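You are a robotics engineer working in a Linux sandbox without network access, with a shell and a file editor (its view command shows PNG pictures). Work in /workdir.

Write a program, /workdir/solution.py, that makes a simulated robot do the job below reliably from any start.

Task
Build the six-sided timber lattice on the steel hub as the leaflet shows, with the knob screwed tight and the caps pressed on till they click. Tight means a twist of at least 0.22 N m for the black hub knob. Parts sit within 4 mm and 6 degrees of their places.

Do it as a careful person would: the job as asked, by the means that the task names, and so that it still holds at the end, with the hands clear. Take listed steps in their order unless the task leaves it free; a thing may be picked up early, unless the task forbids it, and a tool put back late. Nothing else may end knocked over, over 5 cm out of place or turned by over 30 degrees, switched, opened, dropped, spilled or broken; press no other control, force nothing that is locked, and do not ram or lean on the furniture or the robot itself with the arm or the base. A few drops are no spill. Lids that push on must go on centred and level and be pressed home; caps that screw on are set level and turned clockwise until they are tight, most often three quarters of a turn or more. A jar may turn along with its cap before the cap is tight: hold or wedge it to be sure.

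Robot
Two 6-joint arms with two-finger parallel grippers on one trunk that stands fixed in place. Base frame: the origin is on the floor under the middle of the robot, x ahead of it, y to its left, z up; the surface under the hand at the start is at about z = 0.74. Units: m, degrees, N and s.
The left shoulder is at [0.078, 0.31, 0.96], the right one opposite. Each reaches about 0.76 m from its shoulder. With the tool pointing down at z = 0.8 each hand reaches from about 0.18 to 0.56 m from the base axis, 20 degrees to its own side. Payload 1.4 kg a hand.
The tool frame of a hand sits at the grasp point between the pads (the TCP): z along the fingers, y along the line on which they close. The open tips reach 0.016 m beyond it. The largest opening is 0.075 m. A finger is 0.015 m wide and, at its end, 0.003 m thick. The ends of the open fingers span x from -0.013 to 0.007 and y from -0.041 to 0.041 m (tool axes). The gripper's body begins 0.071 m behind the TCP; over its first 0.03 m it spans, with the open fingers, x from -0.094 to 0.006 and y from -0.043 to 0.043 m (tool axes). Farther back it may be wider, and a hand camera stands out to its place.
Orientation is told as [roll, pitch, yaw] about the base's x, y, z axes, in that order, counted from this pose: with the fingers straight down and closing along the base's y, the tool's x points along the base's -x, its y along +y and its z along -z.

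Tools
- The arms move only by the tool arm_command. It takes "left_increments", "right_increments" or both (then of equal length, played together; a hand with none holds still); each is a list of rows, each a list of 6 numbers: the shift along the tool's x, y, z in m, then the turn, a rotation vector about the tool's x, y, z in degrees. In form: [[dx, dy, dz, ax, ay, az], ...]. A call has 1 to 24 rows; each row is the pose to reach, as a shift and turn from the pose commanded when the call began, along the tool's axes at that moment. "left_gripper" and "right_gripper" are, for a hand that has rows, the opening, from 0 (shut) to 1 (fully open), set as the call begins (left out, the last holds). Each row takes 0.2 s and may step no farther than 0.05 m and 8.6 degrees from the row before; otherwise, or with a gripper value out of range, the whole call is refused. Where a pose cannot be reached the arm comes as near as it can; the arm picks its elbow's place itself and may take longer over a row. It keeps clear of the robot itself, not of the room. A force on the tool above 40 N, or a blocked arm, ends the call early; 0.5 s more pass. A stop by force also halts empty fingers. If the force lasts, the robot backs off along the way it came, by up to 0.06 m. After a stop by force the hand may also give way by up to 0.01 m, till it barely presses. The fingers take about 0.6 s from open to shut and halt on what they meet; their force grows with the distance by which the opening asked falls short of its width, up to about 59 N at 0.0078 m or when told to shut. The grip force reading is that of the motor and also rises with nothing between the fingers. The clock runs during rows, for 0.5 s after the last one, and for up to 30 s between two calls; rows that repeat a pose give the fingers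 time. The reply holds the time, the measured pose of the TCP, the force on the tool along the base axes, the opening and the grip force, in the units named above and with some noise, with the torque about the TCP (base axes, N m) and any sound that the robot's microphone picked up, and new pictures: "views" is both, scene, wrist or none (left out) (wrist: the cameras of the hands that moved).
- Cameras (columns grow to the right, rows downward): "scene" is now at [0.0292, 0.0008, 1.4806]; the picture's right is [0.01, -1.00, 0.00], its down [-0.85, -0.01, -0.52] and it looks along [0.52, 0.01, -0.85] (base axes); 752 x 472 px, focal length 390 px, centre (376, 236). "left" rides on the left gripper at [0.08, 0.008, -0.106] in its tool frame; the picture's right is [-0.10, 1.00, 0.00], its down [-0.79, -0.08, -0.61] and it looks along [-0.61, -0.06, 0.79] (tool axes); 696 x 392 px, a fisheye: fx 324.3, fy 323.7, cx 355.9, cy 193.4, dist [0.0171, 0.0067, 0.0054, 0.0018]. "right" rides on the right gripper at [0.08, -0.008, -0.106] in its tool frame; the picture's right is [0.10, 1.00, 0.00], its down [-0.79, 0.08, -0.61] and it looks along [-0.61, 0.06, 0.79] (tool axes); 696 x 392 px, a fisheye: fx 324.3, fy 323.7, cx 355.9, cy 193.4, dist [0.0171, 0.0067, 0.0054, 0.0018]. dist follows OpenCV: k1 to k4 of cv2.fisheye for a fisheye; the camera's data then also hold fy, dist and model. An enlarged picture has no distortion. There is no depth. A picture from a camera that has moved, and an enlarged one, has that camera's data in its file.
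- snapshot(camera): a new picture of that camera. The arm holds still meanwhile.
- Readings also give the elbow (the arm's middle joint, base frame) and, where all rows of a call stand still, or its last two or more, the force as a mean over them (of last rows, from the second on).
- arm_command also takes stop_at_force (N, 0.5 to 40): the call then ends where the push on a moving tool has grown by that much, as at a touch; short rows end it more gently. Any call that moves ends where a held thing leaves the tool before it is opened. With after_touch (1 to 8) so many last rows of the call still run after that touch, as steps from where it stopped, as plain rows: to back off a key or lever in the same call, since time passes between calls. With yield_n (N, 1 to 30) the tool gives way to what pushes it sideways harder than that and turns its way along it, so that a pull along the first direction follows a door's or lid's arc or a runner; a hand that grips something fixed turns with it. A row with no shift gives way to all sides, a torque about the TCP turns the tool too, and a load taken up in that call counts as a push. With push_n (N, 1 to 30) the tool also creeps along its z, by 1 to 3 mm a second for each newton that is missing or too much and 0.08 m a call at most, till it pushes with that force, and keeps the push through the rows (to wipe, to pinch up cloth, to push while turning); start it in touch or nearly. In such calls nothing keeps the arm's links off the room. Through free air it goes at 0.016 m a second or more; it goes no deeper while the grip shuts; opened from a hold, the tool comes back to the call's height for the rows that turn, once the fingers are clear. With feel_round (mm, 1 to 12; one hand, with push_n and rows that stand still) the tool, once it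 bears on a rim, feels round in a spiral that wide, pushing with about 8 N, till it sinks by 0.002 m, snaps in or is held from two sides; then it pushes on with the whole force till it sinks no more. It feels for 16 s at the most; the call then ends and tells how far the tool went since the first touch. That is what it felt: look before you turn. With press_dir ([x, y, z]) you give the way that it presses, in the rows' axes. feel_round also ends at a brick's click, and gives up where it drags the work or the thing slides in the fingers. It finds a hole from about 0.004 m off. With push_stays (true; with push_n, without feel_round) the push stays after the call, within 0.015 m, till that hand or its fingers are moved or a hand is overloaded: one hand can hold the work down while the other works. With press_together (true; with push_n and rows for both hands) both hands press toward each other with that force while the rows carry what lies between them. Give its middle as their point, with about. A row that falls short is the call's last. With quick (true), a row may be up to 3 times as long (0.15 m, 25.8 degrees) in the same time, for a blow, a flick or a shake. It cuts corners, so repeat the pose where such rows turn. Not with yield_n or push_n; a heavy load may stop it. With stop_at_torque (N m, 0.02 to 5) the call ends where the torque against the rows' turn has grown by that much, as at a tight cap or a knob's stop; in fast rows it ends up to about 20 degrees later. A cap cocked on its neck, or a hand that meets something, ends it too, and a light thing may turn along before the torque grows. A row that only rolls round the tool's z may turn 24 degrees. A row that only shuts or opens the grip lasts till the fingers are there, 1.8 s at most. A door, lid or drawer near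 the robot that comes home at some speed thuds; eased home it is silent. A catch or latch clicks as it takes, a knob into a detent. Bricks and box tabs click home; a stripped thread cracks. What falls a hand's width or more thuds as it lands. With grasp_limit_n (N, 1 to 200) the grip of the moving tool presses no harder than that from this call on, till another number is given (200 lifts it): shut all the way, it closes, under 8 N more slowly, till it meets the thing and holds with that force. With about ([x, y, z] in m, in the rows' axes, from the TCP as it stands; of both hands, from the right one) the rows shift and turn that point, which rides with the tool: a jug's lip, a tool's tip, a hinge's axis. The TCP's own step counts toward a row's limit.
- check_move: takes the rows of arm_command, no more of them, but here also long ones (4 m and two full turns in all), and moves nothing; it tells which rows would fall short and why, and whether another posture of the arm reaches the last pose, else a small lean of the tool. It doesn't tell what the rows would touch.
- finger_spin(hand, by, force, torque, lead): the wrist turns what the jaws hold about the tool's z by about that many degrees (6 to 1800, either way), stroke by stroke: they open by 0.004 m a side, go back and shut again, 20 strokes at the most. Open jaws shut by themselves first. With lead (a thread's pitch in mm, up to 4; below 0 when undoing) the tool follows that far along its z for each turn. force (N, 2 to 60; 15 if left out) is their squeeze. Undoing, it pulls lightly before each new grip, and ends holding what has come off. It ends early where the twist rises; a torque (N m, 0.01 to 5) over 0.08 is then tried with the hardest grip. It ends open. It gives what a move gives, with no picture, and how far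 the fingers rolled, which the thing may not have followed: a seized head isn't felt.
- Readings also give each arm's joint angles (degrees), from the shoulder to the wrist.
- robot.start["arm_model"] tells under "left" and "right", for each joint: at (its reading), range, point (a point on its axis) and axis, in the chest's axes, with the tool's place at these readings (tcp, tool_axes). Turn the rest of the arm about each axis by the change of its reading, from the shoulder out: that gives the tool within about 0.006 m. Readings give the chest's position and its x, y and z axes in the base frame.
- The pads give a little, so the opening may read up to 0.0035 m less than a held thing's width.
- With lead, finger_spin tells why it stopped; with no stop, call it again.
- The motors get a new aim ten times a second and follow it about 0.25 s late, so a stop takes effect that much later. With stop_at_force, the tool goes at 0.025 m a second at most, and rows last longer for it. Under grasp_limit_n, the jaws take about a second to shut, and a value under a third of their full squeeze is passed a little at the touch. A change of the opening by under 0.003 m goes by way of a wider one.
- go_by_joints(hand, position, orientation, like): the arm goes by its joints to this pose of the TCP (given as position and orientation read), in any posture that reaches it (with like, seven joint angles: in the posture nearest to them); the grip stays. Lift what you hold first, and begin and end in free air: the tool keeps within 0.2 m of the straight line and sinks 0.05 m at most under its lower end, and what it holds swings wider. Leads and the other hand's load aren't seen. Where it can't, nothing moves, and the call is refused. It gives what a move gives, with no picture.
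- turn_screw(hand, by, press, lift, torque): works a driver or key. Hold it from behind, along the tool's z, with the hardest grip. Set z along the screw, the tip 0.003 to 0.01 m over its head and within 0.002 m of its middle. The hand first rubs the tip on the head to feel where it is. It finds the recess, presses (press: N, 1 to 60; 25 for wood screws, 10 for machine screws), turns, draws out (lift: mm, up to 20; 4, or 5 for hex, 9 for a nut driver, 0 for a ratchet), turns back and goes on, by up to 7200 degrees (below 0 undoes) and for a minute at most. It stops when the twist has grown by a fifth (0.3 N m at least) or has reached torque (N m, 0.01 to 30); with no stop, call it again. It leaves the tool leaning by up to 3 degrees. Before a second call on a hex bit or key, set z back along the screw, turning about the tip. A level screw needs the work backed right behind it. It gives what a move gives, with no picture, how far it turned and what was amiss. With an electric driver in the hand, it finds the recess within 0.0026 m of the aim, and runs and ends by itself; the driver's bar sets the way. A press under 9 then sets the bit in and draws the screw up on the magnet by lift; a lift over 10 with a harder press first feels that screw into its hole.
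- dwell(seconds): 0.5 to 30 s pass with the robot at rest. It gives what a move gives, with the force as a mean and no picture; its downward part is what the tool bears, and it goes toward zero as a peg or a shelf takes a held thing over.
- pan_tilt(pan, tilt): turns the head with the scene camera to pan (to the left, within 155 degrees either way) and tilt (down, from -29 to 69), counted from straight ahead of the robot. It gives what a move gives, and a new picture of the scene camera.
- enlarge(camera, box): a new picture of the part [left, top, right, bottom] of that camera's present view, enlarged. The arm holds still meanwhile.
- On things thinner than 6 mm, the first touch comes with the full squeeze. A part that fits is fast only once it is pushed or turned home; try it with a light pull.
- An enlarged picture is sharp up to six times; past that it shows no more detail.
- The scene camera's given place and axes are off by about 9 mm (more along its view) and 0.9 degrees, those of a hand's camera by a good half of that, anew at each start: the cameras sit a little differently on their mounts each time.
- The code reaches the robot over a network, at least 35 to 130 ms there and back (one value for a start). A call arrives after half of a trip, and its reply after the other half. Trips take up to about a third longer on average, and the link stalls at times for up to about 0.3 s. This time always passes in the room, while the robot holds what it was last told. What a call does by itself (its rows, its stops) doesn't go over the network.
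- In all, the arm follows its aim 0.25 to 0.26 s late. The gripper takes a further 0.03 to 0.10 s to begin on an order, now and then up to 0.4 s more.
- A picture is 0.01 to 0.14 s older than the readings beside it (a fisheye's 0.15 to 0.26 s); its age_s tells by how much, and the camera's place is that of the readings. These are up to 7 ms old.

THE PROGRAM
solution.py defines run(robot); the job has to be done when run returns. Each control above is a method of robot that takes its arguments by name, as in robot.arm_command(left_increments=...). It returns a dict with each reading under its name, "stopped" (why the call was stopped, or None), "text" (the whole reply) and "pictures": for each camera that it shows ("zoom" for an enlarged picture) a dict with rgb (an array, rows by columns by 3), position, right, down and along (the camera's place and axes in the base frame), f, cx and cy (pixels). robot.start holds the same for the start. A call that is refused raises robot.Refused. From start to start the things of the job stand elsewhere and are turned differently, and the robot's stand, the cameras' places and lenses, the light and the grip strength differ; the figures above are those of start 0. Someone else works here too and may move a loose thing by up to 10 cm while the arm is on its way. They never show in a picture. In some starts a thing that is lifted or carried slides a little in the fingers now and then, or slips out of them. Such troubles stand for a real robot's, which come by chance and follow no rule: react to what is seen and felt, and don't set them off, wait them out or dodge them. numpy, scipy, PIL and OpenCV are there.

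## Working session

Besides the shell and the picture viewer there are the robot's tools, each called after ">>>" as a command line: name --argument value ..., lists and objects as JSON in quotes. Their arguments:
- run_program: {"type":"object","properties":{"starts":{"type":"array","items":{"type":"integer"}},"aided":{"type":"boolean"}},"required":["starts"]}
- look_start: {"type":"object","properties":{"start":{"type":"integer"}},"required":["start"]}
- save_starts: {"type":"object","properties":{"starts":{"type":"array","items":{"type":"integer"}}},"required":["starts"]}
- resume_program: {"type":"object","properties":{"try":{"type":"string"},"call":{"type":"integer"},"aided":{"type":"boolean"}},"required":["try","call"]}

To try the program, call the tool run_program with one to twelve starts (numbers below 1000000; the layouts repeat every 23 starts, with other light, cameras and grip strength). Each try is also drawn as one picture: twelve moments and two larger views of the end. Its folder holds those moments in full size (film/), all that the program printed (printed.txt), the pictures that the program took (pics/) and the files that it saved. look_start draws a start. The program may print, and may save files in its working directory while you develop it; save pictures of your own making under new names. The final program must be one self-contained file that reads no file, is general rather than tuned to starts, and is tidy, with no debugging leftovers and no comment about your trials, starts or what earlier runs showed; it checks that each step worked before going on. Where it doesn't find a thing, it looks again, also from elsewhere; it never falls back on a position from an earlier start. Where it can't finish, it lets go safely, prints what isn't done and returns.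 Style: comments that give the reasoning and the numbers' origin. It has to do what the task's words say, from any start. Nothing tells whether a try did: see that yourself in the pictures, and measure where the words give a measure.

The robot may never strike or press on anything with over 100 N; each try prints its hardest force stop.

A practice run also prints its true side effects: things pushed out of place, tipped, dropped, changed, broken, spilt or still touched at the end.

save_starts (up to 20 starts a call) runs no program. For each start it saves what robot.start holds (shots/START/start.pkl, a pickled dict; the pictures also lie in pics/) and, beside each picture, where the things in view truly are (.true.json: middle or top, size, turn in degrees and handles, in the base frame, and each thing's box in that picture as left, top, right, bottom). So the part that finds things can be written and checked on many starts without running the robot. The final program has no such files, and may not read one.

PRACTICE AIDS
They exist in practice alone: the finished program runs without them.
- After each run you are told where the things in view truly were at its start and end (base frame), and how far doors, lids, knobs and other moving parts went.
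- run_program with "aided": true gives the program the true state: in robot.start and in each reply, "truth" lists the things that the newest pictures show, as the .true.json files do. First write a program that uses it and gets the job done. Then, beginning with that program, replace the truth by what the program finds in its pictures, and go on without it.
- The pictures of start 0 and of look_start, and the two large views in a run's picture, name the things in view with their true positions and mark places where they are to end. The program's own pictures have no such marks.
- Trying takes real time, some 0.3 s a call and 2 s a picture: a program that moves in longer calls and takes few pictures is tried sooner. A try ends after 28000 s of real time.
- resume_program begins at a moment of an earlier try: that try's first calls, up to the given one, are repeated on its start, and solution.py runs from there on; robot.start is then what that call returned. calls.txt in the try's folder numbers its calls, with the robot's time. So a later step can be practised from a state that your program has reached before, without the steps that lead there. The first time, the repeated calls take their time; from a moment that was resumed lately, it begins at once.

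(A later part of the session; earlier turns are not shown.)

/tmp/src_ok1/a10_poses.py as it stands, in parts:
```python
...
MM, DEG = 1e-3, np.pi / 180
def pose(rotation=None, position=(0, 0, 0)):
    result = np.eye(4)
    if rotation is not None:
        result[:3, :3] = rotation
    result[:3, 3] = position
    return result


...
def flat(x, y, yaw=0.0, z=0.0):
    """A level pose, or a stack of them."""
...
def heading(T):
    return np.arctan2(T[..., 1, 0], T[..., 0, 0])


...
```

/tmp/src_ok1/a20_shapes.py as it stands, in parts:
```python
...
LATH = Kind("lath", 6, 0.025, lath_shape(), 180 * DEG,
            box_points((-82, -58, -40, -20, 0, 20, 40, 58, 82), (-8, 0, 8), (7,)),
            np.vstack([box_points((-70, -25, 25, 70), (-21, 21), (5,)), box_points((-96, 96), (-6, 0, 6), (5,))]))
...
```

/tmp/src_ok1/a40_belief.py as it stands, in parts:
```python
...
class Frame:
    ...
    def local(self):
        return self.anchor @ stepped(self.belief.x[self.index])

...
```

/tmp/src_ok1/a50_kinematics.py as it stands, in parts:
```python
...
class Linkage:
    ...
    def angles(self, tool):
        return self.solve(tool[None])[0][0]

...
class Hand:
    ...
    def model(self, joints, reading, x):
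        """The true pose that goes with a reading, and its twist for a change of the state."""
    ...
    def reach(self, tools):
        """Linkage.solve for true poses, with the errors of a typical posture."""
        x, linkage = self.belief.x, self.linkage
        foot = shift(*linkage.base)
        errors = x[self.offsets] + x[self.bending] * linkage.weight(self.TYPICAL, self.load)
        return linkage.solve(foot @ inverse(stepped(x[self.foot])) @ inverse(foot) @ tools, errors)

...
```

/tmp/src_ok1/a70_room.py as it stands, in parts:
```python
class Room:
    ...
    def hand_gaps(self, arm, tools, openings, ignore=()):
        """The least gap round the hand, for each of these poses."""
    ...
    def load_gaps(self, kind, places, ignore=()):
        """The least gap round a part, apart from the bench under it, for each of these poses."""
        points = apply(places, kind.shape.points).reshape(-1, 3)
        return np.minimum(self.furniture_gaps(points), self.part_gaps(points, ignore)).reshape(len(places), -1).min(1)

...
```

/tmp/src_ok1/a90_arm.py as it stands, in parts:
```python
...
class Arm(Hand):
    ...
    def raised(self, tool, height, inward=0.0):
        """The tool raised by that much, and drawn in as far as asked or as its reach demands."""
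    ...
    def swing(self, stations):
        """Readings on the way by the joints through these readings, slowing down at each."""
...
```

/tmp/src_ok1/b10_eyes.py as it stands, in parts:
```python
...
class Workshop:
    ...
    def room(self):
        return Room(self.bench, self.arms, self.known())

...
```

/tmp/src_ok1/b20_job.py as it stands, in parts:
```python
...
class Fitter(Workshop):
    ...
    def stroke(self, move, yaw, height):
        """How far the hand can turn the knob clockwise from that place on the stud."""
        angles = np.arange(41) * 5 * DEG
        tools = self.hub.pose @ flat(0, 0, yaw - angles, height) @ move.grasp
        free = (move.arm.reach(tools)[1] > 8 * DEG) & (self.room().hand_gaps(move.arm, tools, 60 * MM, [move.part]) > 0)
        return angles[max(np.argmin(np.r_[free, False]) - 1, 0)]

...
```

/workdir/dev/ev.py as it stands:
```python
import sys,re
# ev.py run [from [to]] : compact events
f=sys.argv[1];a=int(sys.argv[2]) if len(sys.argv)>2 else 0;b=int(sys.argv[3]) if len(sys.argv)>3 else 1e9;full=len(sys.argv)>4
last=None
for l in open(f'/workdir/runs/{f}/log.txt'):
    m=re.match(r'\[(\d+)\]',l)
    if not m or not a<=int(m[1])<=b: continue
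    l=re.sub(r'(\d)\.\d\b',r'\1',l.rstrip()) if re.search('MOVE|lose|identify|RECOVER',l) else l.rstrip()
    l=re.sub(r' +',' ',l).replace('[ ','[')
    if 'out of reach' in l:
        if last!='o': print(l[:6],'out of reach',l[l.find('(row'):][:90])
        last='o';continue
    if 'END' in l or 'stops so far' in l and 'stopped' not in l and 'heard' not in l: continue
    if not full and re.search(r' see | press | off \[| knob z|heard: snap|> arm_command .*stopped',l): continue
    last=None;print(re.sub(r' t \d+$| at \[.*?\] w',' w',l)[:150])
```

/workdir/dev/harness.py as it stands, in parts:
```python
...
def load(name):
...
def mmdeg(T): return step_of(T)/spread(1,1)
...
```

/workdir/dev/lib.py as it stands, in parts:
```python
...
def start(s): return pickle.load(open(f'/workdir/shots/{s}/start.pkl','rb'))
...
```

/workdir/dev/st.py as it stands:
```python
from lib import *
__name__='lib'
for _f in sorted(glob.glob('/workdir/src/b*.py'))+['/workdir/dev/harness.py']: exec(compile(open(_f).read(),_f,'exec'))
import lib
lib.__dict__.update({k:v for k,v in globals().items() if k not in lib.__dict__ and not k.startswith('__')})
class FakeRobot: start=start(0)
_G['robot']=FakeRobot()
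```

```bash
cd /workdir; sed -n '420,432p' runs/026_start32/calls.txt | cut -c1-330; grep -n "pop" runs/026_start32/log.txt | cut -c1-300; for s in 30 33; do grep "out of reach" runs/026_start$s/log.txt | cut -c1-250; done; python3 dev/ev.py 026_start30 270 300 1 | cut -c1-170;  python3 dev/ev.py 026_start33 305 345 1 | grep -v " see "| cut -c1-170; for s in 23 24 25 26 27 28 29 30 31 32 33 34; do echo $s $(grep "knob z" runs/026_start$s/log.txt | sed 's/.* hub //' | sed -n '1p;3p;6p;$p'); done
```

```text
420 1122.5 s arm_command
421 1125.6 s arm_command
422 1126.9 s arm_command
423 1128.2 s arm_command
424 1130.1 s arm_command
425 1135.6 s arm_command
426 1136.6 s arm_command
427 1137.8 s arm_command
428 1139.2 s arm_command
429 1142.2 s arm_command
430 1143.2 s arm_command
431 1144.6 s arm_command
432 1148.2 s arm_command
332:[794]   > arm_command heard: pop
[289]   > arm_command right hand out of reach, approached as far as the arm can: row 11 (row 11: joint 6 at its end (1 is at the shoulder); short by 0.003 m and 7.0 degrees)
[322]   > arm_command right hand out of reach, approached as far as the arm can: row 11 (row 11: joint 6 at its end (1 is at the shoulder); short by 0.002 m and 6.0 degrees)
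[327]   > arm_command right hand out of reach, approached as far as the arm can: row 8 (row 8: joint 4 at its end (1 is at the shoulder); short by 0.003 m and 0.0 degrees)
[270] knob z 34.4 stroke 115 twist 0.00 [2 10] F [2.7 -4.5 8.4] hub [369.7 38.9 19.6]
[274] see k78 h77 s75 s84 s90 s77 s66 s90 l74 l81 | arm [-1.3 -0.1 -0.3] hub [0.2 0.1] 0.9s
[274] after off [0.9 -0.2 9.0 -0.5 0.4 -115.5] F [1.5 -2.0 -0.2] op 51.2
[274] MOVE screw knob 7 right seat 0 from [370 39 776] lean 1 tilt 1 w 41 cost 0 w
[278] see k71 h58 s96 s71 s72 s91 s81 s88 l78 c81 | arm [-0.0 -0.7 -0.2] hub [0.1 0.2] 1.0s
[279] see k61 s87 s81 s73 s87 s89 s95 l77 c82 | arm [-1.0 0.3 0.1] hub [0.1 -0.1] 1.5s
[284] press 10.0 0 dz -2.8 F [3.4 2.9 8.9]
[286] knob z 36.4 stroke 200 twist 0.00 [-11 9 5] F [0.0 0.1 8.3] hub [370.1 39.0 19.6]
[289]  out of reach (row 11: joint 6 at its end (1 is at the shoulder); short by 0.003 m and 7.0 degrees)
[289] SETBACK the right arm fell short
[289] RECOVER knob held False op 51 at [370 39 776]
[296] ROUND step 3 missing [] hub [346.2 28.4 17.3] skews [-0.6 -0.3 -0.7 -1.0 -0.9 -0.8]
[296] MOVE screw knob 7 left seat 0 from [346 28 776] lean 1 tilt 1 w 41 cost 0 w
[298] see k54 h62 s63 s74 s78 s80 l79 l92 | arm [-0.5 1.4 -1.1] hub [0.6 -0.9] 1.0s
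[299] see k60 h72 s64 s73 s54 l73 l92 | arm [0.1 -0.6 0.2] hub [0.0 0.1] 1.3s
[305] slid off [-0.1 0.2 7.6 0.1 -0.2 -0.0] F [-4.0 -3.6 -0.7] op 37.5
[306] press 10.0 0 dz 1.7 F [-2.4 -1.1 10.1]
[307] knob z 35.1 stroke 115 twist 0.00 [-5 5] F [3.1 1.7 10.2] hub [379.1 -60.0 -20.2]
[311] after off [-0.0 -0.4 7.8 0.7 -0.1 -113.2] F [-1.8 -0.7 -0.5] op 51.1
[311] MOVE screw knob 7 right seat 0 from [379 -58 775] lean 1 tilt 1 w 41 cost 0 w
[317] press 10.0 0 dz -1.4 F [0.7 0.7 11.4]
[319] knob z 35.3 stroke 185 twist 0.00 [-2 6 3] F [2.2 0.9 9.8] hub [379.3 -59.6 -20.3]
[322]  out of reach (row 11: joint 6 at its end (1 is at the shoulder); short by 0.002 m and 6.0 degrees)
[322] SETBACK the right arm fell short
[322] RECOVER knob held False op 51 at [379 -59 774]
[327]  out of reach (row 8: joint 4 at its end (1 is at the shoulder); short by 0.003 m and 0.0 degrees)
[327] SETBACK the right arm fell short
[331] ROUND step 3 missing [] hub [378.7 -59.7 -20.1] skews [-0.9 -0.5 -1.3 -1.0 -0.9 -1.3]
[331] MOVE screw knob 7 left seat 0 from [378 -59 774] lean 0 tilt 0 w 41 cost 0 w
[338] press 10.0 0 dz -1.3 F [2.4 -2.2 11.0]
[339] knob z 35.1 stroke 85 twist 0.00 [-9 8] F [-4.9 7.1 10.0] hub [378.5 -59.9 -19.8]
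23 [419.1 23.4 79.9] [418.8 22.8 79.9] [418.6 22.9 79.9] [418.7 23.0 79.8]
24 [370.8 -41.3 -20.5] [370.6 -41.9 -20.5] [370.7 -42.1 -20.4] [370.4 -41.6 -20.5]
25 [369.8 -19.1 49.8] [369.6 -19.1 49.7] [369.7 -19.0 49.7] [369.5 -19.0 49.7]
26 [384.9 101.3 -39.7] [385.0 100.7 -40.0] [384.8 100.5 -40.1] [384.7 100.2 -40.5]
27 [428.8 40.4 20.1] [428.9 39.8 20.0] [428.6 39.5 19.9] [428.6 39.8 19.8]
28 [370.7 80.4 19.9] [370.6 79.8 19.8] [369.9 79.5 19.7] [370.0 79.3 19.6]
29 [415.5 59.1 69.7] [415.5 58.5 69.6] [415.7 58.8 69.6] [415.3 58.3 69.1]
30 [369.7 38.9 19.6] [346.8 27.7 16.5] [346.4 27.6 16.6] [345.9 28.2 16.2]
31 [378.5 80.4 -40.2] [378.6 79.7 -40.3] [378.1 79.3 -40.4] [377.8 79.0 -40.8]
32 [372.2 -60.2 40.0] [366.6 -61.7 40.8] [335.4 -70.3 43.4] [335.7 -70.2 43.7]
33 [379.1 -60.0 -20.2] [378.5 -59.9 -19.8] [378.5 -59.8 -19.6] [377.9 -59.6 -19.7]
34 [369.3 99.3 20.2] [368.7 98.5 20.1] [368.9 98.3 20.2] [369.0 98.5 20.0]
```

```bash
cd /workdir/dev; export OMP_NUM_THREADS=1; ls ../runs/026_start32/state_4*; cat > t1.py <<'E'
from st import *
for f in ('026_start32/state_417','026_start32/state_429','026_start32/state_449','026_start30/state_289','026_start33/state_322'):
    job=load(f'../runs/{f}.pkl');a=job.arms[1];k=job.parts[7]
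    print(f,'joints',a.joints/DEG,'lim',a.linkage.low/DEG,a.linkage.high/DEG,'knob',heading(k.local)/DEG,'pose',mmdeg(a.pose)[:3])
    m=job.move
    if m:
        h=k.local[2,3]
        for d in range(0,360,60):
            T=job.hub.pose@flat(0,0,heading(k.local)+d*DEG,h)@m.grasp;j,r=a.reach(T[None]);print('   ',d,j[0]/DEG,r/DEG,job.stroke(m,heading(k.local)+d*DEG,h)/DEG)
E
python3 t1.py
```

```text
../runs/026_start32/state_41.pkl
../runs/026_start32/state_417.pkl
../runs/026_start32/state_429.pkl
../runs/026_start32/state_436.pkl
../runs/026_start32/state_449.pkl
../runs/026_start32/state_456.pkl
../runs/026_start32/state_469.pkl
../runs/026_start32/state_476.pkl
026_start32/state_417 joints [ 32.7  26.8  96.9  54.8  91.2 105.1] lim [-148.0  -88.0    2.0  -88.0    2.0 -118.0] [173.0 118.0 175.0  88.0 178.0 118.0] knob 5.072083678364298 pose [371.6 -58.0 867.7]
026_start32/state_429 joints [ 36.9  28.5 111.3  34.2  92.5 118.0] lim [-148.0  -88.0    2.0  -88.0    2.0 -118.0] [173.0 118.0 175.0  88.0 178.0 118.0] knob 6.257972864466761 pose [358.9 -41.1 804.1]
    0 [ 43.7  39.5  93.6  45.1  90.5 -64.9] [42.9] 185.0
    60 [  43.4   32.0  106.5   39.7   90.5 -125.2] [-7.2] 0.0
    120 [ 37.4  29.1 111.5  37.7  90.6 168.8] [-50.8] 0.0
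    180 [ 32.5  33.9 103.5  40.9  90.7 103.9] [14.1] 5.0
    240 [33.8 41.3 90.5 46.5 90.7 45.2] [41.5] 65.0
    300 [39.1 44.2 85.3 48.8 90.6 -9.5] [39.2] 125.00000000000001
026_start32/state_449 joints [ 37.9  27.6 112.8  33.7  92.5 117.9] lim [-148.0  -88.0    2.0  -88.0    2.0 -118.0] [173.0 118.0 175.0  88.0 178.0 118.0] knob 2.1096890836243016 pose [349.8 -39.8 803.7]
    0 [ 43.9  38.9  94.7  44.6  90.5 -61.4] [43.4] 180.0
    60 [  44.0   31.4  107.5   39.2   90.5 -121.2] [-3.2] 0.0
    120 [ 38.2  28.1 113.1  37.0  90.6 172.9] [-54.9] 0.0
    180 [ 32.9  32.5 105.9  39.9  90.7 107.6] [10.4] 0.0
    240 [33.9 39.9 93.1 45.3 90.7 48.6] [42.7] 59.99999999999999
    300 [39.1 43.1 87.3 47.8 90.6 -6.2] [40.2] 119.99999999999999
026_start30/state_289 joints [ 44.5  40.3  91.6  43.4  93.1 118.2] lim [-148.0  -88.0    2.0  -88.0    2.0 -118.0] [173.0 118.0 175.0  88.0 178.0 118.0] knob -134.63343428167101 pose [356.6  44.3 800.8]
    0 [ 51.9  51.1  71.9  56.1  90.2 -68.3] [31.9] 185.0
    60 [  50.6   42.4   87.8   48.8   90.2 -129.6] [-11.6] 0.0
    120 [ 45.2  40.7  91.0  47.4  90.2 165.0] [-47.0] 0.0
    180 [ 41.8  47.3  79.0  52.8  90.3 101.6] [16.4] 5.0
    240 [43.7 56.7 61.5 61.0 90.3 43.5] [27.0] 65.0
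    300 [ 48.4  58.9  57.1  63.1  90.2 -11.8] [24.9] 125.00000000000001
026_start33/state_322 joints [ 33.2  31.5 107.0  40.2  89.2 117.8] lim [-148.0  -88.0    2.0  -88.0    2.0 -118.0] [173.0 118.0 175.0  88.0 178.0 118.0] knob 61.81273199316739 pose [363.2 -38.5 805.3]
    0 [ 39.6  43.3  87.6  52.5  87.9 -60.8] [35.5] 180.0
    60 [  39.4   35.5  101.3   46.5   87.9 -120.9] [-2.9] 0.0
    120 [ 33.8  32.4 106.7  44.3  87.9 173.5] [-55.5] 0.0
    180 [ 29.0  37.1  98.6  47.6  88.0 108.7] [9.3] 0.0
    240 [30.1 44.9 84.8 53.7 88.0 49.8] [34.3] 59.99999999999999
    300 [35.1 48.0 78.9 56.4 87.9 -5.2] [31.6] 119.99999999999999
```

```bash
cd /workdir; python3 dev/ev.py 026_start32 778 803 1 | cut -c1-170; grep END runs/026_start32/log.txt | grep cap; grep -n "heard" runs/026_start32/log.txt; cd dev; cat > t1.py <<'E'
from st import *
job=load(f'../runs/026_start32/state_429.pkl')
for a in job.arms: print(a.name,a.linkage.signs)
job=load(f'../runs/026_start32/state_115.pkl');m=job.move;arm=m.arm;room=job.room();part,blade,way,outcome=m.push
tool=arm.raised(blade@m.grasp,.06);start=arm.pose;print(mmdeg(start),mmdeg(tool),mmdeg(blade@m.grasp),arm.reach(tool[None])[1]/DEG,mmdeg(m.grasp))
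for lift, inward in sorted(itertools.product((-1, 0, 0.03, 0.06, 0.1, 0.16), (0, 0.1, 0.2)), key=sum):
    top = max(start[2, 3], tool[2, 3]) + lift
    corners = [arm.raised(end, max(top - end[2, 3], 0), inward) for end in (start, tool)]
    readings = arm.swing([arm.reading, *map(arm.reading_for, corners + [tool])])
    tools = np.array([start] + [arm.model(arm.linkage.angles(T), T, arm.belief.x)[0] for T in readings])
    gaps = room.gaps(arm, tools, arm.opening);k=gaps.argmin();pl=tools[k]@arm.held.local
    print(lift,inward,len(gaps),k,gaps[[0,k,-1]]*1e3,'hand',room.hand_gaps(arm,tools[k][None],arm.opening,[arm.held])*1e3,'load',room.load_gaps(LATH,pl[None],[arm.held])*1e3,tools[k][:3,3]*1e3)
E
OMP_NUM_THREADS=1 python3 t1.py
```

```text
[778] press 4 0 dz -0.8 F [0.2 0.3 4.0]
[779] see k89 s89 c84 c88 | arm [-0.5 -0.1 0.2] hub [1.2 0.1] held [-0.0 0.0 0.0 -0.0 0.0 -0.0] 1.4s
[780] press 7 0 dz 0.5 F [-0.3 0.5 6.6]
[781] press 11 0 dz 0.1 F [-0.5 0.5 11.1]
[782] press 15 0 dz -0.3 F [-0.9 1.6 14.8]
[783] press 19 0 dz -0.8 F [-1.0 1.5 18.3]
[785] see C67 s75 k89 l91 c84 c84 | arm [-0.1 -0.2 -0.4] hub [0.1 -0.1] held [-4.3 -0.3 4.3 -8.2 -6.3 -5.3] 2.1s
[787] see s79 s96 c85 c93 | arm [0.2 0.4 -0.1] hub [-0.2 -0.3] held [0.0 0.0 -0.0 0.0 -0.0 -0.0] 2.1s
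[789] lined off [0.2 -0.5 11.3 -0.1 -0.1 -0.2] F [1.9 -1.5 -0.7] op 18.1
[791] press 4 0 dz -3.3 F [-0.7 1.0 2.3]
[792] see s82 s96 c90 c83 c82 | arm [0.2 0.1 0.2] hub [-1.3 -0.2] held [0.0 0.0 -0.0 0.0 0.0 -0.0] 1.8s
[793] > arm_command heard: snap
[793] press 7 0 dz -2.3 F [0.2 0.7 5.8]
[793] slid off [1.2 0.4 -2.3 0.1 -0.2 0.3] F [0.2 0.7 5.8] op 18.1
[794] > arm_command heard: pop
[797] see c62 k84 s78 s65 l88 c86 c87 | arm [0.1 0.2 0.5] hub [0.0 -0.4] 1.0s
[797] after off [-0.3 -0.0 0.0 -0.0 -0.0 0.0] F [-1.4 4.7 -0.2] op 32.1
[797] MOVE mount cap 18 right seat 4 from [350 160 740] lean 0 tilt 24 w 19 cost 2 w
[801] see c83 c81 | arm [-0.5 -0.0 -0.2] hub [0.0 -0.0] 0.2s
[802] see c80 c81 | arm [0.6 -0.2 0.4] hub [-0.0 0.0] 0.2s
[882] END cap 0 [  0.3   0.5  -0.0  -0.2  -0.1 -45.0] [443.6  27.5 791.0]
[882] END cap 1 [   0.4    0.6    0.0   -0.3   -0.2 -149.9] [305.3  72.6 791.0]
[882] END cap 2 [  -0.1    1.7   -0.6    0.1    0.3 -165.0] [197.5 -26.0 790.4]
[882] END cap 3 [-0.4  3.3  0.0  0.1 -0.2 90.0] [ 230.0 -168.5  791.0]
[882] END cap 4 [-0.4  2.6 -0.1  0.1 -0.3 15.1] [ 367.7 -210.7  790.9]
[882] END cap 5 [ 0.0  1.6 -0.6 -0.2 -0.3 30.1] [ 473.9 -113.5  790.4]
306:[757]   > arm_command heard: snap
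329:[793]   > arm_command heard: snap
332:[794]   > arm_command heard: pop
343:[815]   > arm_command heard: snap
354:[835]   > arm_command heard: snap
368:[857]   > arm_command heard: snap
381:[874]   > arm_command heard: snap
left [-1.0  1.0  1.0  1.0 -1.0 -1.0]
right [1.0 1.0 1.0 1.0 1.0 1.0]
[ 357.6  325.1  786.7 -110.8  141.8   -0.1] [ 789.0  286.9  824.8 -107.4  -15.1 -128.0] [ 789.0  286.9  764.8 -107.4  -15.1 -128.0] [-55.2] [-60.0   0.0  17.5 180.0  -0.0   0.0]
-1 0 23 21 [ 14.1 -42.3 -41.6] hand [-42.3] load [1.3] [769.9 256.9 817.6]
-1 0.1 39 30 [ 14.1 -57.2 -41.6] hand [-57.2] load [20.6] [717.5 254.1 804.6]
-1 0.2 48 33 [  14.1 -101.9  -41.6] hand [-101.9] load [27.9] [637.7 253.2 732.6]
0 0 27 25 [ 14.1 -42.1 -41.6] hand [-42.1] load [1.6] [769.9 256.8 818.0]
0.03 0 33 32 [ 14.1 -41.6 -41.6] hand [-41.6] load [26.2] [789.0 286.9 824.8]
0.06 0 36 35 [ 14.1 -41.6 -41.6] hand [-41.6] load [26.2] [789.0 286.9 824.8]
0 0.1 44 35 [ 14.1 -57.2 -41.6] hand [-57.2] load [20.6] [717.5 254.1 804.6]
0.1 0 40 39 [ 14.1 -41.6 -41.6] hand [-41.6] load [26.2] [789.0 286.9 824.8]
0.03 0.1 48 45 [ 14.1 -43.4 -41.6] hand [-43.4] load [2.0] [766.6 255.9 818.3]
0.06 0.1 52 50 [ 14.1 -42.8 -41.6] hand [-42.8] load [2.5] [768.5 256.2 818.8]
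0.16 0 47 46 [ 14.1 -41.6 -41.6] hand [-41.6] load [26.2] [789.0 286.9 824.8]
0 0.2 52 37 [  14.1 -101.9  -41.6] hand [-101.9] load [27.9] [637.7 253.2 732.6]
0.1 0.1 56 54 [ 14.1 -42.4 -41.6] hand [-42.4] load [3.0] [768.7 256.2 819.3]
0.03 0.2 57 44 [ 14.1 -74.9 -41.6] hand [-74.9] load [22.8] [677.6 251.4 765.0]
0.06 0.2 60 49 [ 14.1 -51.6 -41.6] hand [-51.6] load [23.1] [717.0 250.6 793.6]
0.16 0.1 62 60 [ 14.1 -41.8 -41.6] hand [-41.8] load [3.4] [769.0 256.2 819.9]
0.1 0.2 65 63 [ 14.1 -43.1 -41.6] hand [-43.1] load [2.0] [768.6 256.2 818.3]
0.16 0.2 72 70 [ 14.1 -42.7 -41.6] hand [-42.7] load [2.6] [768.7 256.2 818.9]
```

```bash
cd /workdir; e() { echo "=== $1"; python3 dev/ev.py 026_start$1 $2 $3 1 | grep -v "identify\|ROUND" | sed 's/ | arm/ |a/' | cut -c1-175; }; e 24 196 228; e 25 225 250; e 25 542 556; e 26 98 108; e 26 264 276
```

```text
=== 24
[196] see s96 |a [-0.1 -0.0 0.2] hub [-0.0 0.0] 0.5s
[203] see S83 s88 h72 s97 s97 s94 s92 l82 l56 l91 |a [-0.7 1.5 -0.5] hub [0.3 -0.4] held [-0.1 -0.0 0.2 -0.1 0.0 0.2] 1.4s
[205] see S95 s98 s98 s93 s97 l92 |a [-0.2 -0.3 0.5] hub [0.1 0.1] held [-0.1 0.2 -0.0 0.2 0.0 -0.2] 1.2s
[205] lined off [0.3 -0.4 18.2 0.0 -0.0 0.1] F [0.7 -0.6 -3.5] op 21.6
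[207] press 4 0 dz 2.1 F [-1.7 1.2 6.2]
[208] see S98 s99 s99 s95 l73 l99 |a [0.2 0.3 0.1] hub [-0.1 -0.1] held [-1.3 0.1 1.3 0.2 4.0 -0.1] 1.3s
[210] see S96 s86 h73 s93 s86 s93 s93 l82 l60 l68 |a [-0.6 0.4 -0.7] hub [0.1 0.0] held [0.1 -0.0 0.1 -0.0 -0.0 0.0] 1.3s
[212] see S97 s97 s98 s95 l92 l92 |a [0.9 0.3 0.3] hub [-0.1 -0.1] held [-0.0 0.0 0.0 0.0 0.0 -0.0] 1.2s
[215] lined off [-1.5 -0.9 18.8 -0.0 0.3 0.3] F [2.5 -1.9 -0.6] op 21.6
[217] press 4 0 dz 1.1 F [0.2 -0.4 5.0]
[218] see S97 s99 s97 s96 l99 l98 l99 |a [-0.3 0.4 -0.2] hub [0.0 -0.0] held [-0.9 0.1 0.9 -0.1 2.6 -0.2] 1.3s
[220] see S93 s88 h78 s97 s95 s92 l81 l78 l93 |a [-0.9 -0.0 -0.9] hub [0.1 0.0] held [0.0 -0.0 0.0 -0.1 0.0 0.0] 0.9s
[222] see S96 s92 s97 s95 l52 l96 l78 |a [0.1 0.4 0.0] hub [0.0 -0.0] held [-0.0 0.0 0.0 0.0 0.0 -0.0] 1.4s
[222] lined off [-0.2 0.3 18.0 -0.2 -0.0 0.2] F [0.3 0.9 -0.6] op 21.6
[224] press 4 0 dz 0.7 F [-0.7 0.3 4.3]
[225] see S95 s97 s95 s99 l86 |a [0.0 -0.2 0.4] hub [0.0 0.1] held [-0.7 -0.1 0.6 -0.1 2.0 0.0] 1.1s
[226] SETBACK a spoke doesn't go onto its pin
[226] RECOVER spoke held True op 21 at [358 49 764]
=== 25
[227] MOVE mount spoke 4 left seat 5 from [511 339 740] lean 0 tilt 24 w 22 cost 0 w
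[229] see s98 c87 c81 |a [-0.2 -0.0 0.3] hub [-0.0 0.4] 0.4s
[230] see s99 c81 c81 |a [-0.0 0.9 0.3] hub [-0.0 -0.0] 0.3s
[235] > arm_command stopped in row 17 (left hand): the held thing left the tool; the commanded pose is now the measured one
[235] SETBACK the left arm was stopped: stopped in row 17 (left hand): the held thing left the tool; the commanded pose is now the measured one
[235] RECOVER spoke held True op 0 at [430 31 843]
[236] lose spoke 4 [430 31 843]
[243] MOVE carry spoke~1 4 left to [404 335] from [409 114 740] lean 0 tilt 36 w 8 cost 6 w
[245] see s59 s90 h81 s93 s74 s94 c85 s83 c84 c87 |a [-0.1 0.1 0.4] hub [0.2 -0.5] 1.3s
[246] see s61 s94 h83 s64 s85 s98 c90 s88 c90 c84 |a [0.3 -0.1 0.2] hub [-0.1 -0.2] 1.1s
=== 25
[543] see l68 c70 |a [1.7 0.6 0.2] hub [-0.0 -0.0] 0.4s
[544] see l80 c51 |a [-0.9 0.0 -0.4] hub [0.0 -0.0] 0.4s
[549] see L91 s79 s68 k69 h84 s93 s77 l87 s82 |a [-0.6 -0.9 0.2] hub [0.1 0.3] held [-0.9 -0.1 0.6 0.4 -0.3 -0.1] 0.9s
[551] see L79 s93 s89 k79 h85 s79 s83 l80 s89 |a [0.9 -0.6 -0.8] hub [-0.2 0.2] held [-0.0 0.0 0.2 0.1 0.1 0.0] 0.9s
[554] SETBACK the lath can't be brought over its place
[554] RECOVER lath held True op 22 at [488 26 803]
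=== 26
[99] lined off [-0.3 -1.1 19.8 0.1 0.1 -0.2] F [-3.1 1.5 -1.1] op 21.2
[101] press 4 0 dz 11.4 F [-1.1 1.7 11.3]
[102] press 5 0.006 dz 11.3 F [0.4 -1.1 11.6]
[103] press 10 0.006 dz 10.6 F [0.1 -0.5 16.2]
[104] see s89 |a [-0.4 -0.3 0.4] hub [0.0 0.0] held [-0.0 0.0 -0.0 0.0 0.0 -0.0] 0.9s
[106] see h86 s93 |a [-0.1 -0.5 -0.4] hub [0.0 0.1] held [-0.0 -0.0 -0.0 -0.0 0.0 0.0] 1.0s
[106] SETBACK the spoke isn't seen in the fingers
[106] RECOVER spoke held True op 21 at [343 151 807]
=== 26
[264] see k81 l83 |a [-0.1 0.3 -0.6] hub [0.0 0.0] 0.4s
[269] see K85 h85 s83 s92 s86 s84 s87 s86 l92 l83 l80 |a [-0.5 -2.7 0.0] hub [0.1 0.2] held [0.5 -0.1 -0.3 -0.0 -0.2 -0.5] 1.1s
[271] see K89 s62 s85 s73 s99 s82 s84 l94 l90 l79 |a [-0.1 0.1 0.2] hub [-0.0 -0.0] held [0.0 0.0 -0.0 0.0 0.0 0.0] 1.1s
[274] SETBACK the knob can't be brought over its place
[274] RECOVER knob held True op 37 at [386 103 787]
```

```bash
cd /workdir; e() { echo "=== $1"; python3 dev/ev.py 026_start$1 $2 $3 1 | grep -v "ROUND" | sed 's/ | arm/ |a/' | cut -c1-175; }; e 31 70 76; e 31 575 589; e 33 180 194; e 24 600 606;  e 29 56 62; e 30 70 75
```

```text
=== 31
[72] MOVE carry hub 0 left to [379 80] from [458 13 740] lean 0 tilt 12 w 8 cost 0 w
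[73] see s65 c80 l61 l82 l99 s91 l78 l96 k73 h85 |a [0.7 0.7 -1.2] hub [76.8 -5.5] 2.1s
[74] see h79 c68 s85 l91 l82 s92 l94 l76 k83 |a [-2.7 1.7 -1.3] hub [0.3 0.2] 1.4s
[74] SETBACK there is no room beside a hub
[74] RECOVER hub held False op 19 at [535 8 740]
=== 31
[575] see c74 l83 l61 s96 k84 s97 s89 h71 c70 |a [0.2 -0.3 -0.4] hub [0.1 0.3] 0.8s
[575] after off [-0.4 -0.2 0.1 0.0 -0.1 0.0] F [-4.1 0.3 -1.2] op 31.7
[575] MOVE mount cap 17 left seat 4 from [274 285 740] lean 0 tilt 0 w 19 cost 1 w
[576] see s86 l90 s94 k85 s75 l93 c74 c69 |a [-0.2 0.3 0.1] hub [-0.0 -0.5] 0.9s
[577] see s90 l92 k74 s69 s99 s78 l77 c80 c81 |a [0.1 0.2 -0.2] hub [-0.0 -0.1] 1.0s
[582] see C82 l88 k84 s94 s96 h93 l99 s87 c80 |a [0.0 -0.8 -0.8] hub [-0.0 0.1] held [0.2 -0.1 -0.5 -0.7 0.6 0.0] 0.9s
[584] see C81 l83 s89 s99 k86 h80 s91 s85 |a [0.3 0.2 -0.1] hub [-0.1 -0.1] held [0.1 -0.0 -0.2 -0.0 0.1 -0.0] 1.0s
[587] SETBACK the cap can't be brought over its place
[587] RECOVER cap held True op 17 at [242 30 802]
=== 33
[181] see s83 s86 s96 c85 c82 s65 s71 c82 c83 |a [0.9 -1.4 0.5] hub [-0.1 -0.0] 1.1s
[182] see s80 s92 c85 c77 s83 s84 c82 c81 c83 l86 |a [-0.3 -0.2 0.8] hub [0.0 -0.0] 0.8s
[187] see S92 h78 s76 s87 l86 l91 l97 l66 |a [-1.1 0.4 -0.3] hub [0.1 0.2] held [0.1 0.0 -0.9 0.2 2.5 -0.2] 0.8s
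[189] see S93 h89 s89 l84 l58 l88 l95 |a [0.4 0.3 -0.6] hub [0.0 0.1] held [0.0 0.0 -0.1 0.0 0.1 0.0] 0.9s
[192] SETBACK the spoke can't be brought over its place
[192] RECOVER spoke held True op 21 at [395 -154 761]
=== 24
[601] see c77 l76 s95 k78 s73 l96 s88 l95 |a [-0.2 0.0 0.1] hub [0.8 -0.1] 0.8s
[601] after off [-0.9 -0.6 -0.0 0.1 -0.1 0.0] F [-2.9 4.7 -1.5] op 31.7
[601] MOVE mount cap 14 left seat 2 from [224 351 740] lean 0 tilt 22 w 19 cost 2 w
[603] see l91 l86 s87 s88 |a [0.2 0.4 -0.7] hub [-0.2 -0.2] 0.7s
[603] lose cap 14 [224 351 740]
[604] identify left cap True [222 351 740] [222 352 740 0 0 0]
[604] SETBACK a cap isn't where it was
[604] RECOVER cap held False op 31 at [222 352 740]
=== 29
[58] see h82 s80 s92 c81 l90 l89 l88 k80 l96 |a [1.0 0.3 -0.0] hub [0.1 0.0] 1.3s
[59] see s85 s96 c83 l90 l89 l84 k87 l93 |a [-0.1 0.0 0.3] hub [-0.0 -0.0] 1.7s
[59] SETBACK a hub isn't where it was
[59] RECOVER hub held False op 20 at [416 119 740]
=== 30
[72] see h74 l82 l79 k93 |a [0.7 -1.5 -0.1] hub [-0.2 -0.1] 0.9s
[73] see |a [0.0 0.0 0.0] hub [0.0 0.0] 1.1s
[73] lose lath 12 [353 -78 740]
[73] identify right lath False [361 -85 740]
[73] identify right lath True [375 -140 766] [376 -149 740 -1 1 102]
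[73] SETBACK a lath isn't where it was
[73] RECOVER lath held False op 36 at [376 -149 740]
```

```bash
cd /workdir; sed -n 1,60p src/a20_shapes.py | grep -n "MM" | head -30; grep -n "HOLES" src/*.py | head; cat src/a40_belief.py | sed -n 1,140p
```

```text
9:    SPACING = 2 * MM
src/a20_shapes.py:282:HOLES = {SPOKE: [SPOKE_HOLE * X], KNOB: [0 * X], LATH: [LATH_HOLE * X, -LATH_HOLE * X], CAP: [0 * X]}
src/b20_job.py:164:        holes = HOLES[move.part.kind]

# ----------------------------------------------------------------------------
# What is known: one Kalman filter over the parts' poses and the errors of arms and cameras
# ----------------------------------------------------------------------------

class Belief:
    def __init__(self):
        self.x, self.P = np.zeros(0), np.zeros((0, 0))

    def add(self, sigma):
        """Make room for more unknowns, and tell their indices."""
        old, new = len(self.x), len(sigma)
        self.x, self.P = np.pad(self.x, (0, new)), np.pad(self.P, (0, new))
        index = np.arange(old, old + new)
        self.P[index, index] = np.square(sigma)
        return index

    def fade(self, index, sigma, kept):
        """Let these unknowns drift back toward a fresh draw of that spread."""
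        self.x[index] *= kept
        self.P[index] *= kept
        self.P[:, index] *= kept
        self.P[index, index] += (1 - kept ** 2) * np.square(sigma)

    def solve(self, J, H, g, x):
        """The state and covariance after evidence H, g (normal equations) on J x, taken at x."""
        PJ = self.P @ J.T
        gain = np.linalg.solve((np.eye(len(H)) + H @ J @ PJ).T, PJ.T).T
        P = self.P - gain @ H @ PJ.T
        return self.x + gain @ (H @ J @ (x - self.x) - g), (P + P.T) / 2


class Frame:
    """A pose that is uncertain relative to its parent: None (the room), an arm or another frame."""

    def __init__(self, belief, anchor, parent=None, sigma=(0,) * 6):
        self.belief, self.anchor, self.parent = belief, anchor, parent
        self.index = belief.add(sigma)

    def locate(self, x):
        """The pose for this state, and its twist for a change of the state."""
        T, J = locate(self.parent, x)
        T, J = T @ self.anchor @ stepped(x[self.index]), J.copy()
        J[:, self.index] += twist(T)
        return T, J

    @property
    def pose(self):
        return self.locate(self.belief.x)[0]

    @property
    def local(self):
        return self.anchor @ stepped(self.belief.x[self.index])

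    def put(self, local, parent, sigma=(0,) * 6):
        """Forget all that was known of this pose."""
        self.anchor, self.parent = local, parent
        self.belief.fade(self.index, 0.0, 0.0)
        self.loosen(sigma, level=True)

    def loosen(self, sigma, level=False, about=(0, 0, 0)):
        """It may have moved by about that much, turning about a point of its own: along its own
        axes, or with level, the base's."""
        self.anchor = self.local
        self.belief.x[self.index] = 0
        axes = twist(pose(self.pose[:3, :3].T if level else None, about))
        self.belief.P[np.ix_(self.index, self.index)] += axes @ np.diag(np.square(sigma)) @ axes.T

    def hand_over(self, parent):
        """Ride on another parent from now on, from the same place and with the same doubts."""
        belief = self.belief
        (T, J), (base, base_J) = self.locate(belief.x), locate(parent, belief.x)
        change = np.eye(len(belief.x))
        change[self.index] = np.linalg.solve(twist(T), J - base_J)
        belief.P = change @ belief.P @ change.T
        belief.x[self.index] = 0
        self.anchor, self.parent = inverse(base) @ T, parent

    def assume(self, local, sigma):
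        """Take it as known, to sigma along local's axes, that the pose on the parent is local."""
        belief = self.belief
        J = np.zeros((6, len(belief.x)))
        J[:, self.index] = np.eye(6)
        H = np.diag(1 / np.square(sigma))
        belief.x, belief.P = belief.solve(J, H, H @ step_of(inverse(local) @ self.local), belief.x)


def locate(frame, x):
    return (np.eye(4), np.zeros((6, len(x)))) if frame is None else frame.locate(x)


class Camera(Frame):
    def __init__(self, name, *frame):
        super().__init__(*frame)
        self.name = name
        self.hues = None   # the bench's colour, as this camera shows it


class Part(Frame):
    def __init__(self, belief, kind):
        super().__init__(belief, np.eye(4))
        self.kind = kind
        self.known = False   # whether it has been found
        self.strayed = False # whether it has been lost, and so may lie any way
        self.seat = None     # its place in the lattice, once it sits there
        self.snags = []      # the arms and grasps with which a move of it has failed

    @property
    def perched(self):
        """Whether it lies on something else than the bench alone."""
        return self.pose[2, 3] > TABLE + 4 * MM or lean_of(self.pose) > 4 * DEG

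    def lay_flat(self, sigma):
        x, y, _ = self.pose[:3, 3]
        self.put(flat(x, y, heading(self.pose), TABLE), None, sigma)


def climb(score, size, rounds, random):
    """Maximise score over a standard normal of that size, by sampling ever closer round the best."""
    mean, root = np.zeros(size), np.eye(size)
    for level in rounds:
        tries = mean + random.standard_normal((min(400 * size, 3000), size)) @ root.T
        best = tries[np.argsort(0.004 * np.square(tries).sum(1) - score(tries, level))[:15 + 3 * size]]
        mean = best[:8].mean(0)
        root = np.linalg.cholesky(np.atleast_2d(np.cov(best.T)) * 1.5 + 1e-8 * np.eye(size))
    return mean


class Sight:
    """A picture in which things are fitted; what fits goes into the belief."""

    GOOD = 0.5   # true fits have 0.6 to 0.95 of their points on edges, false ones under 0.4

    def __init__(self, picture, camera, things, screens):
        self.picture, self.camera, self.belief = picture, camera, camera.belief
        self.things = things       # all that may be in view
        self.screens = screens     # the frames and shapes of what only hides things
        self.random = np.random.default_rng(0)

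    def bodies(self, x):
```

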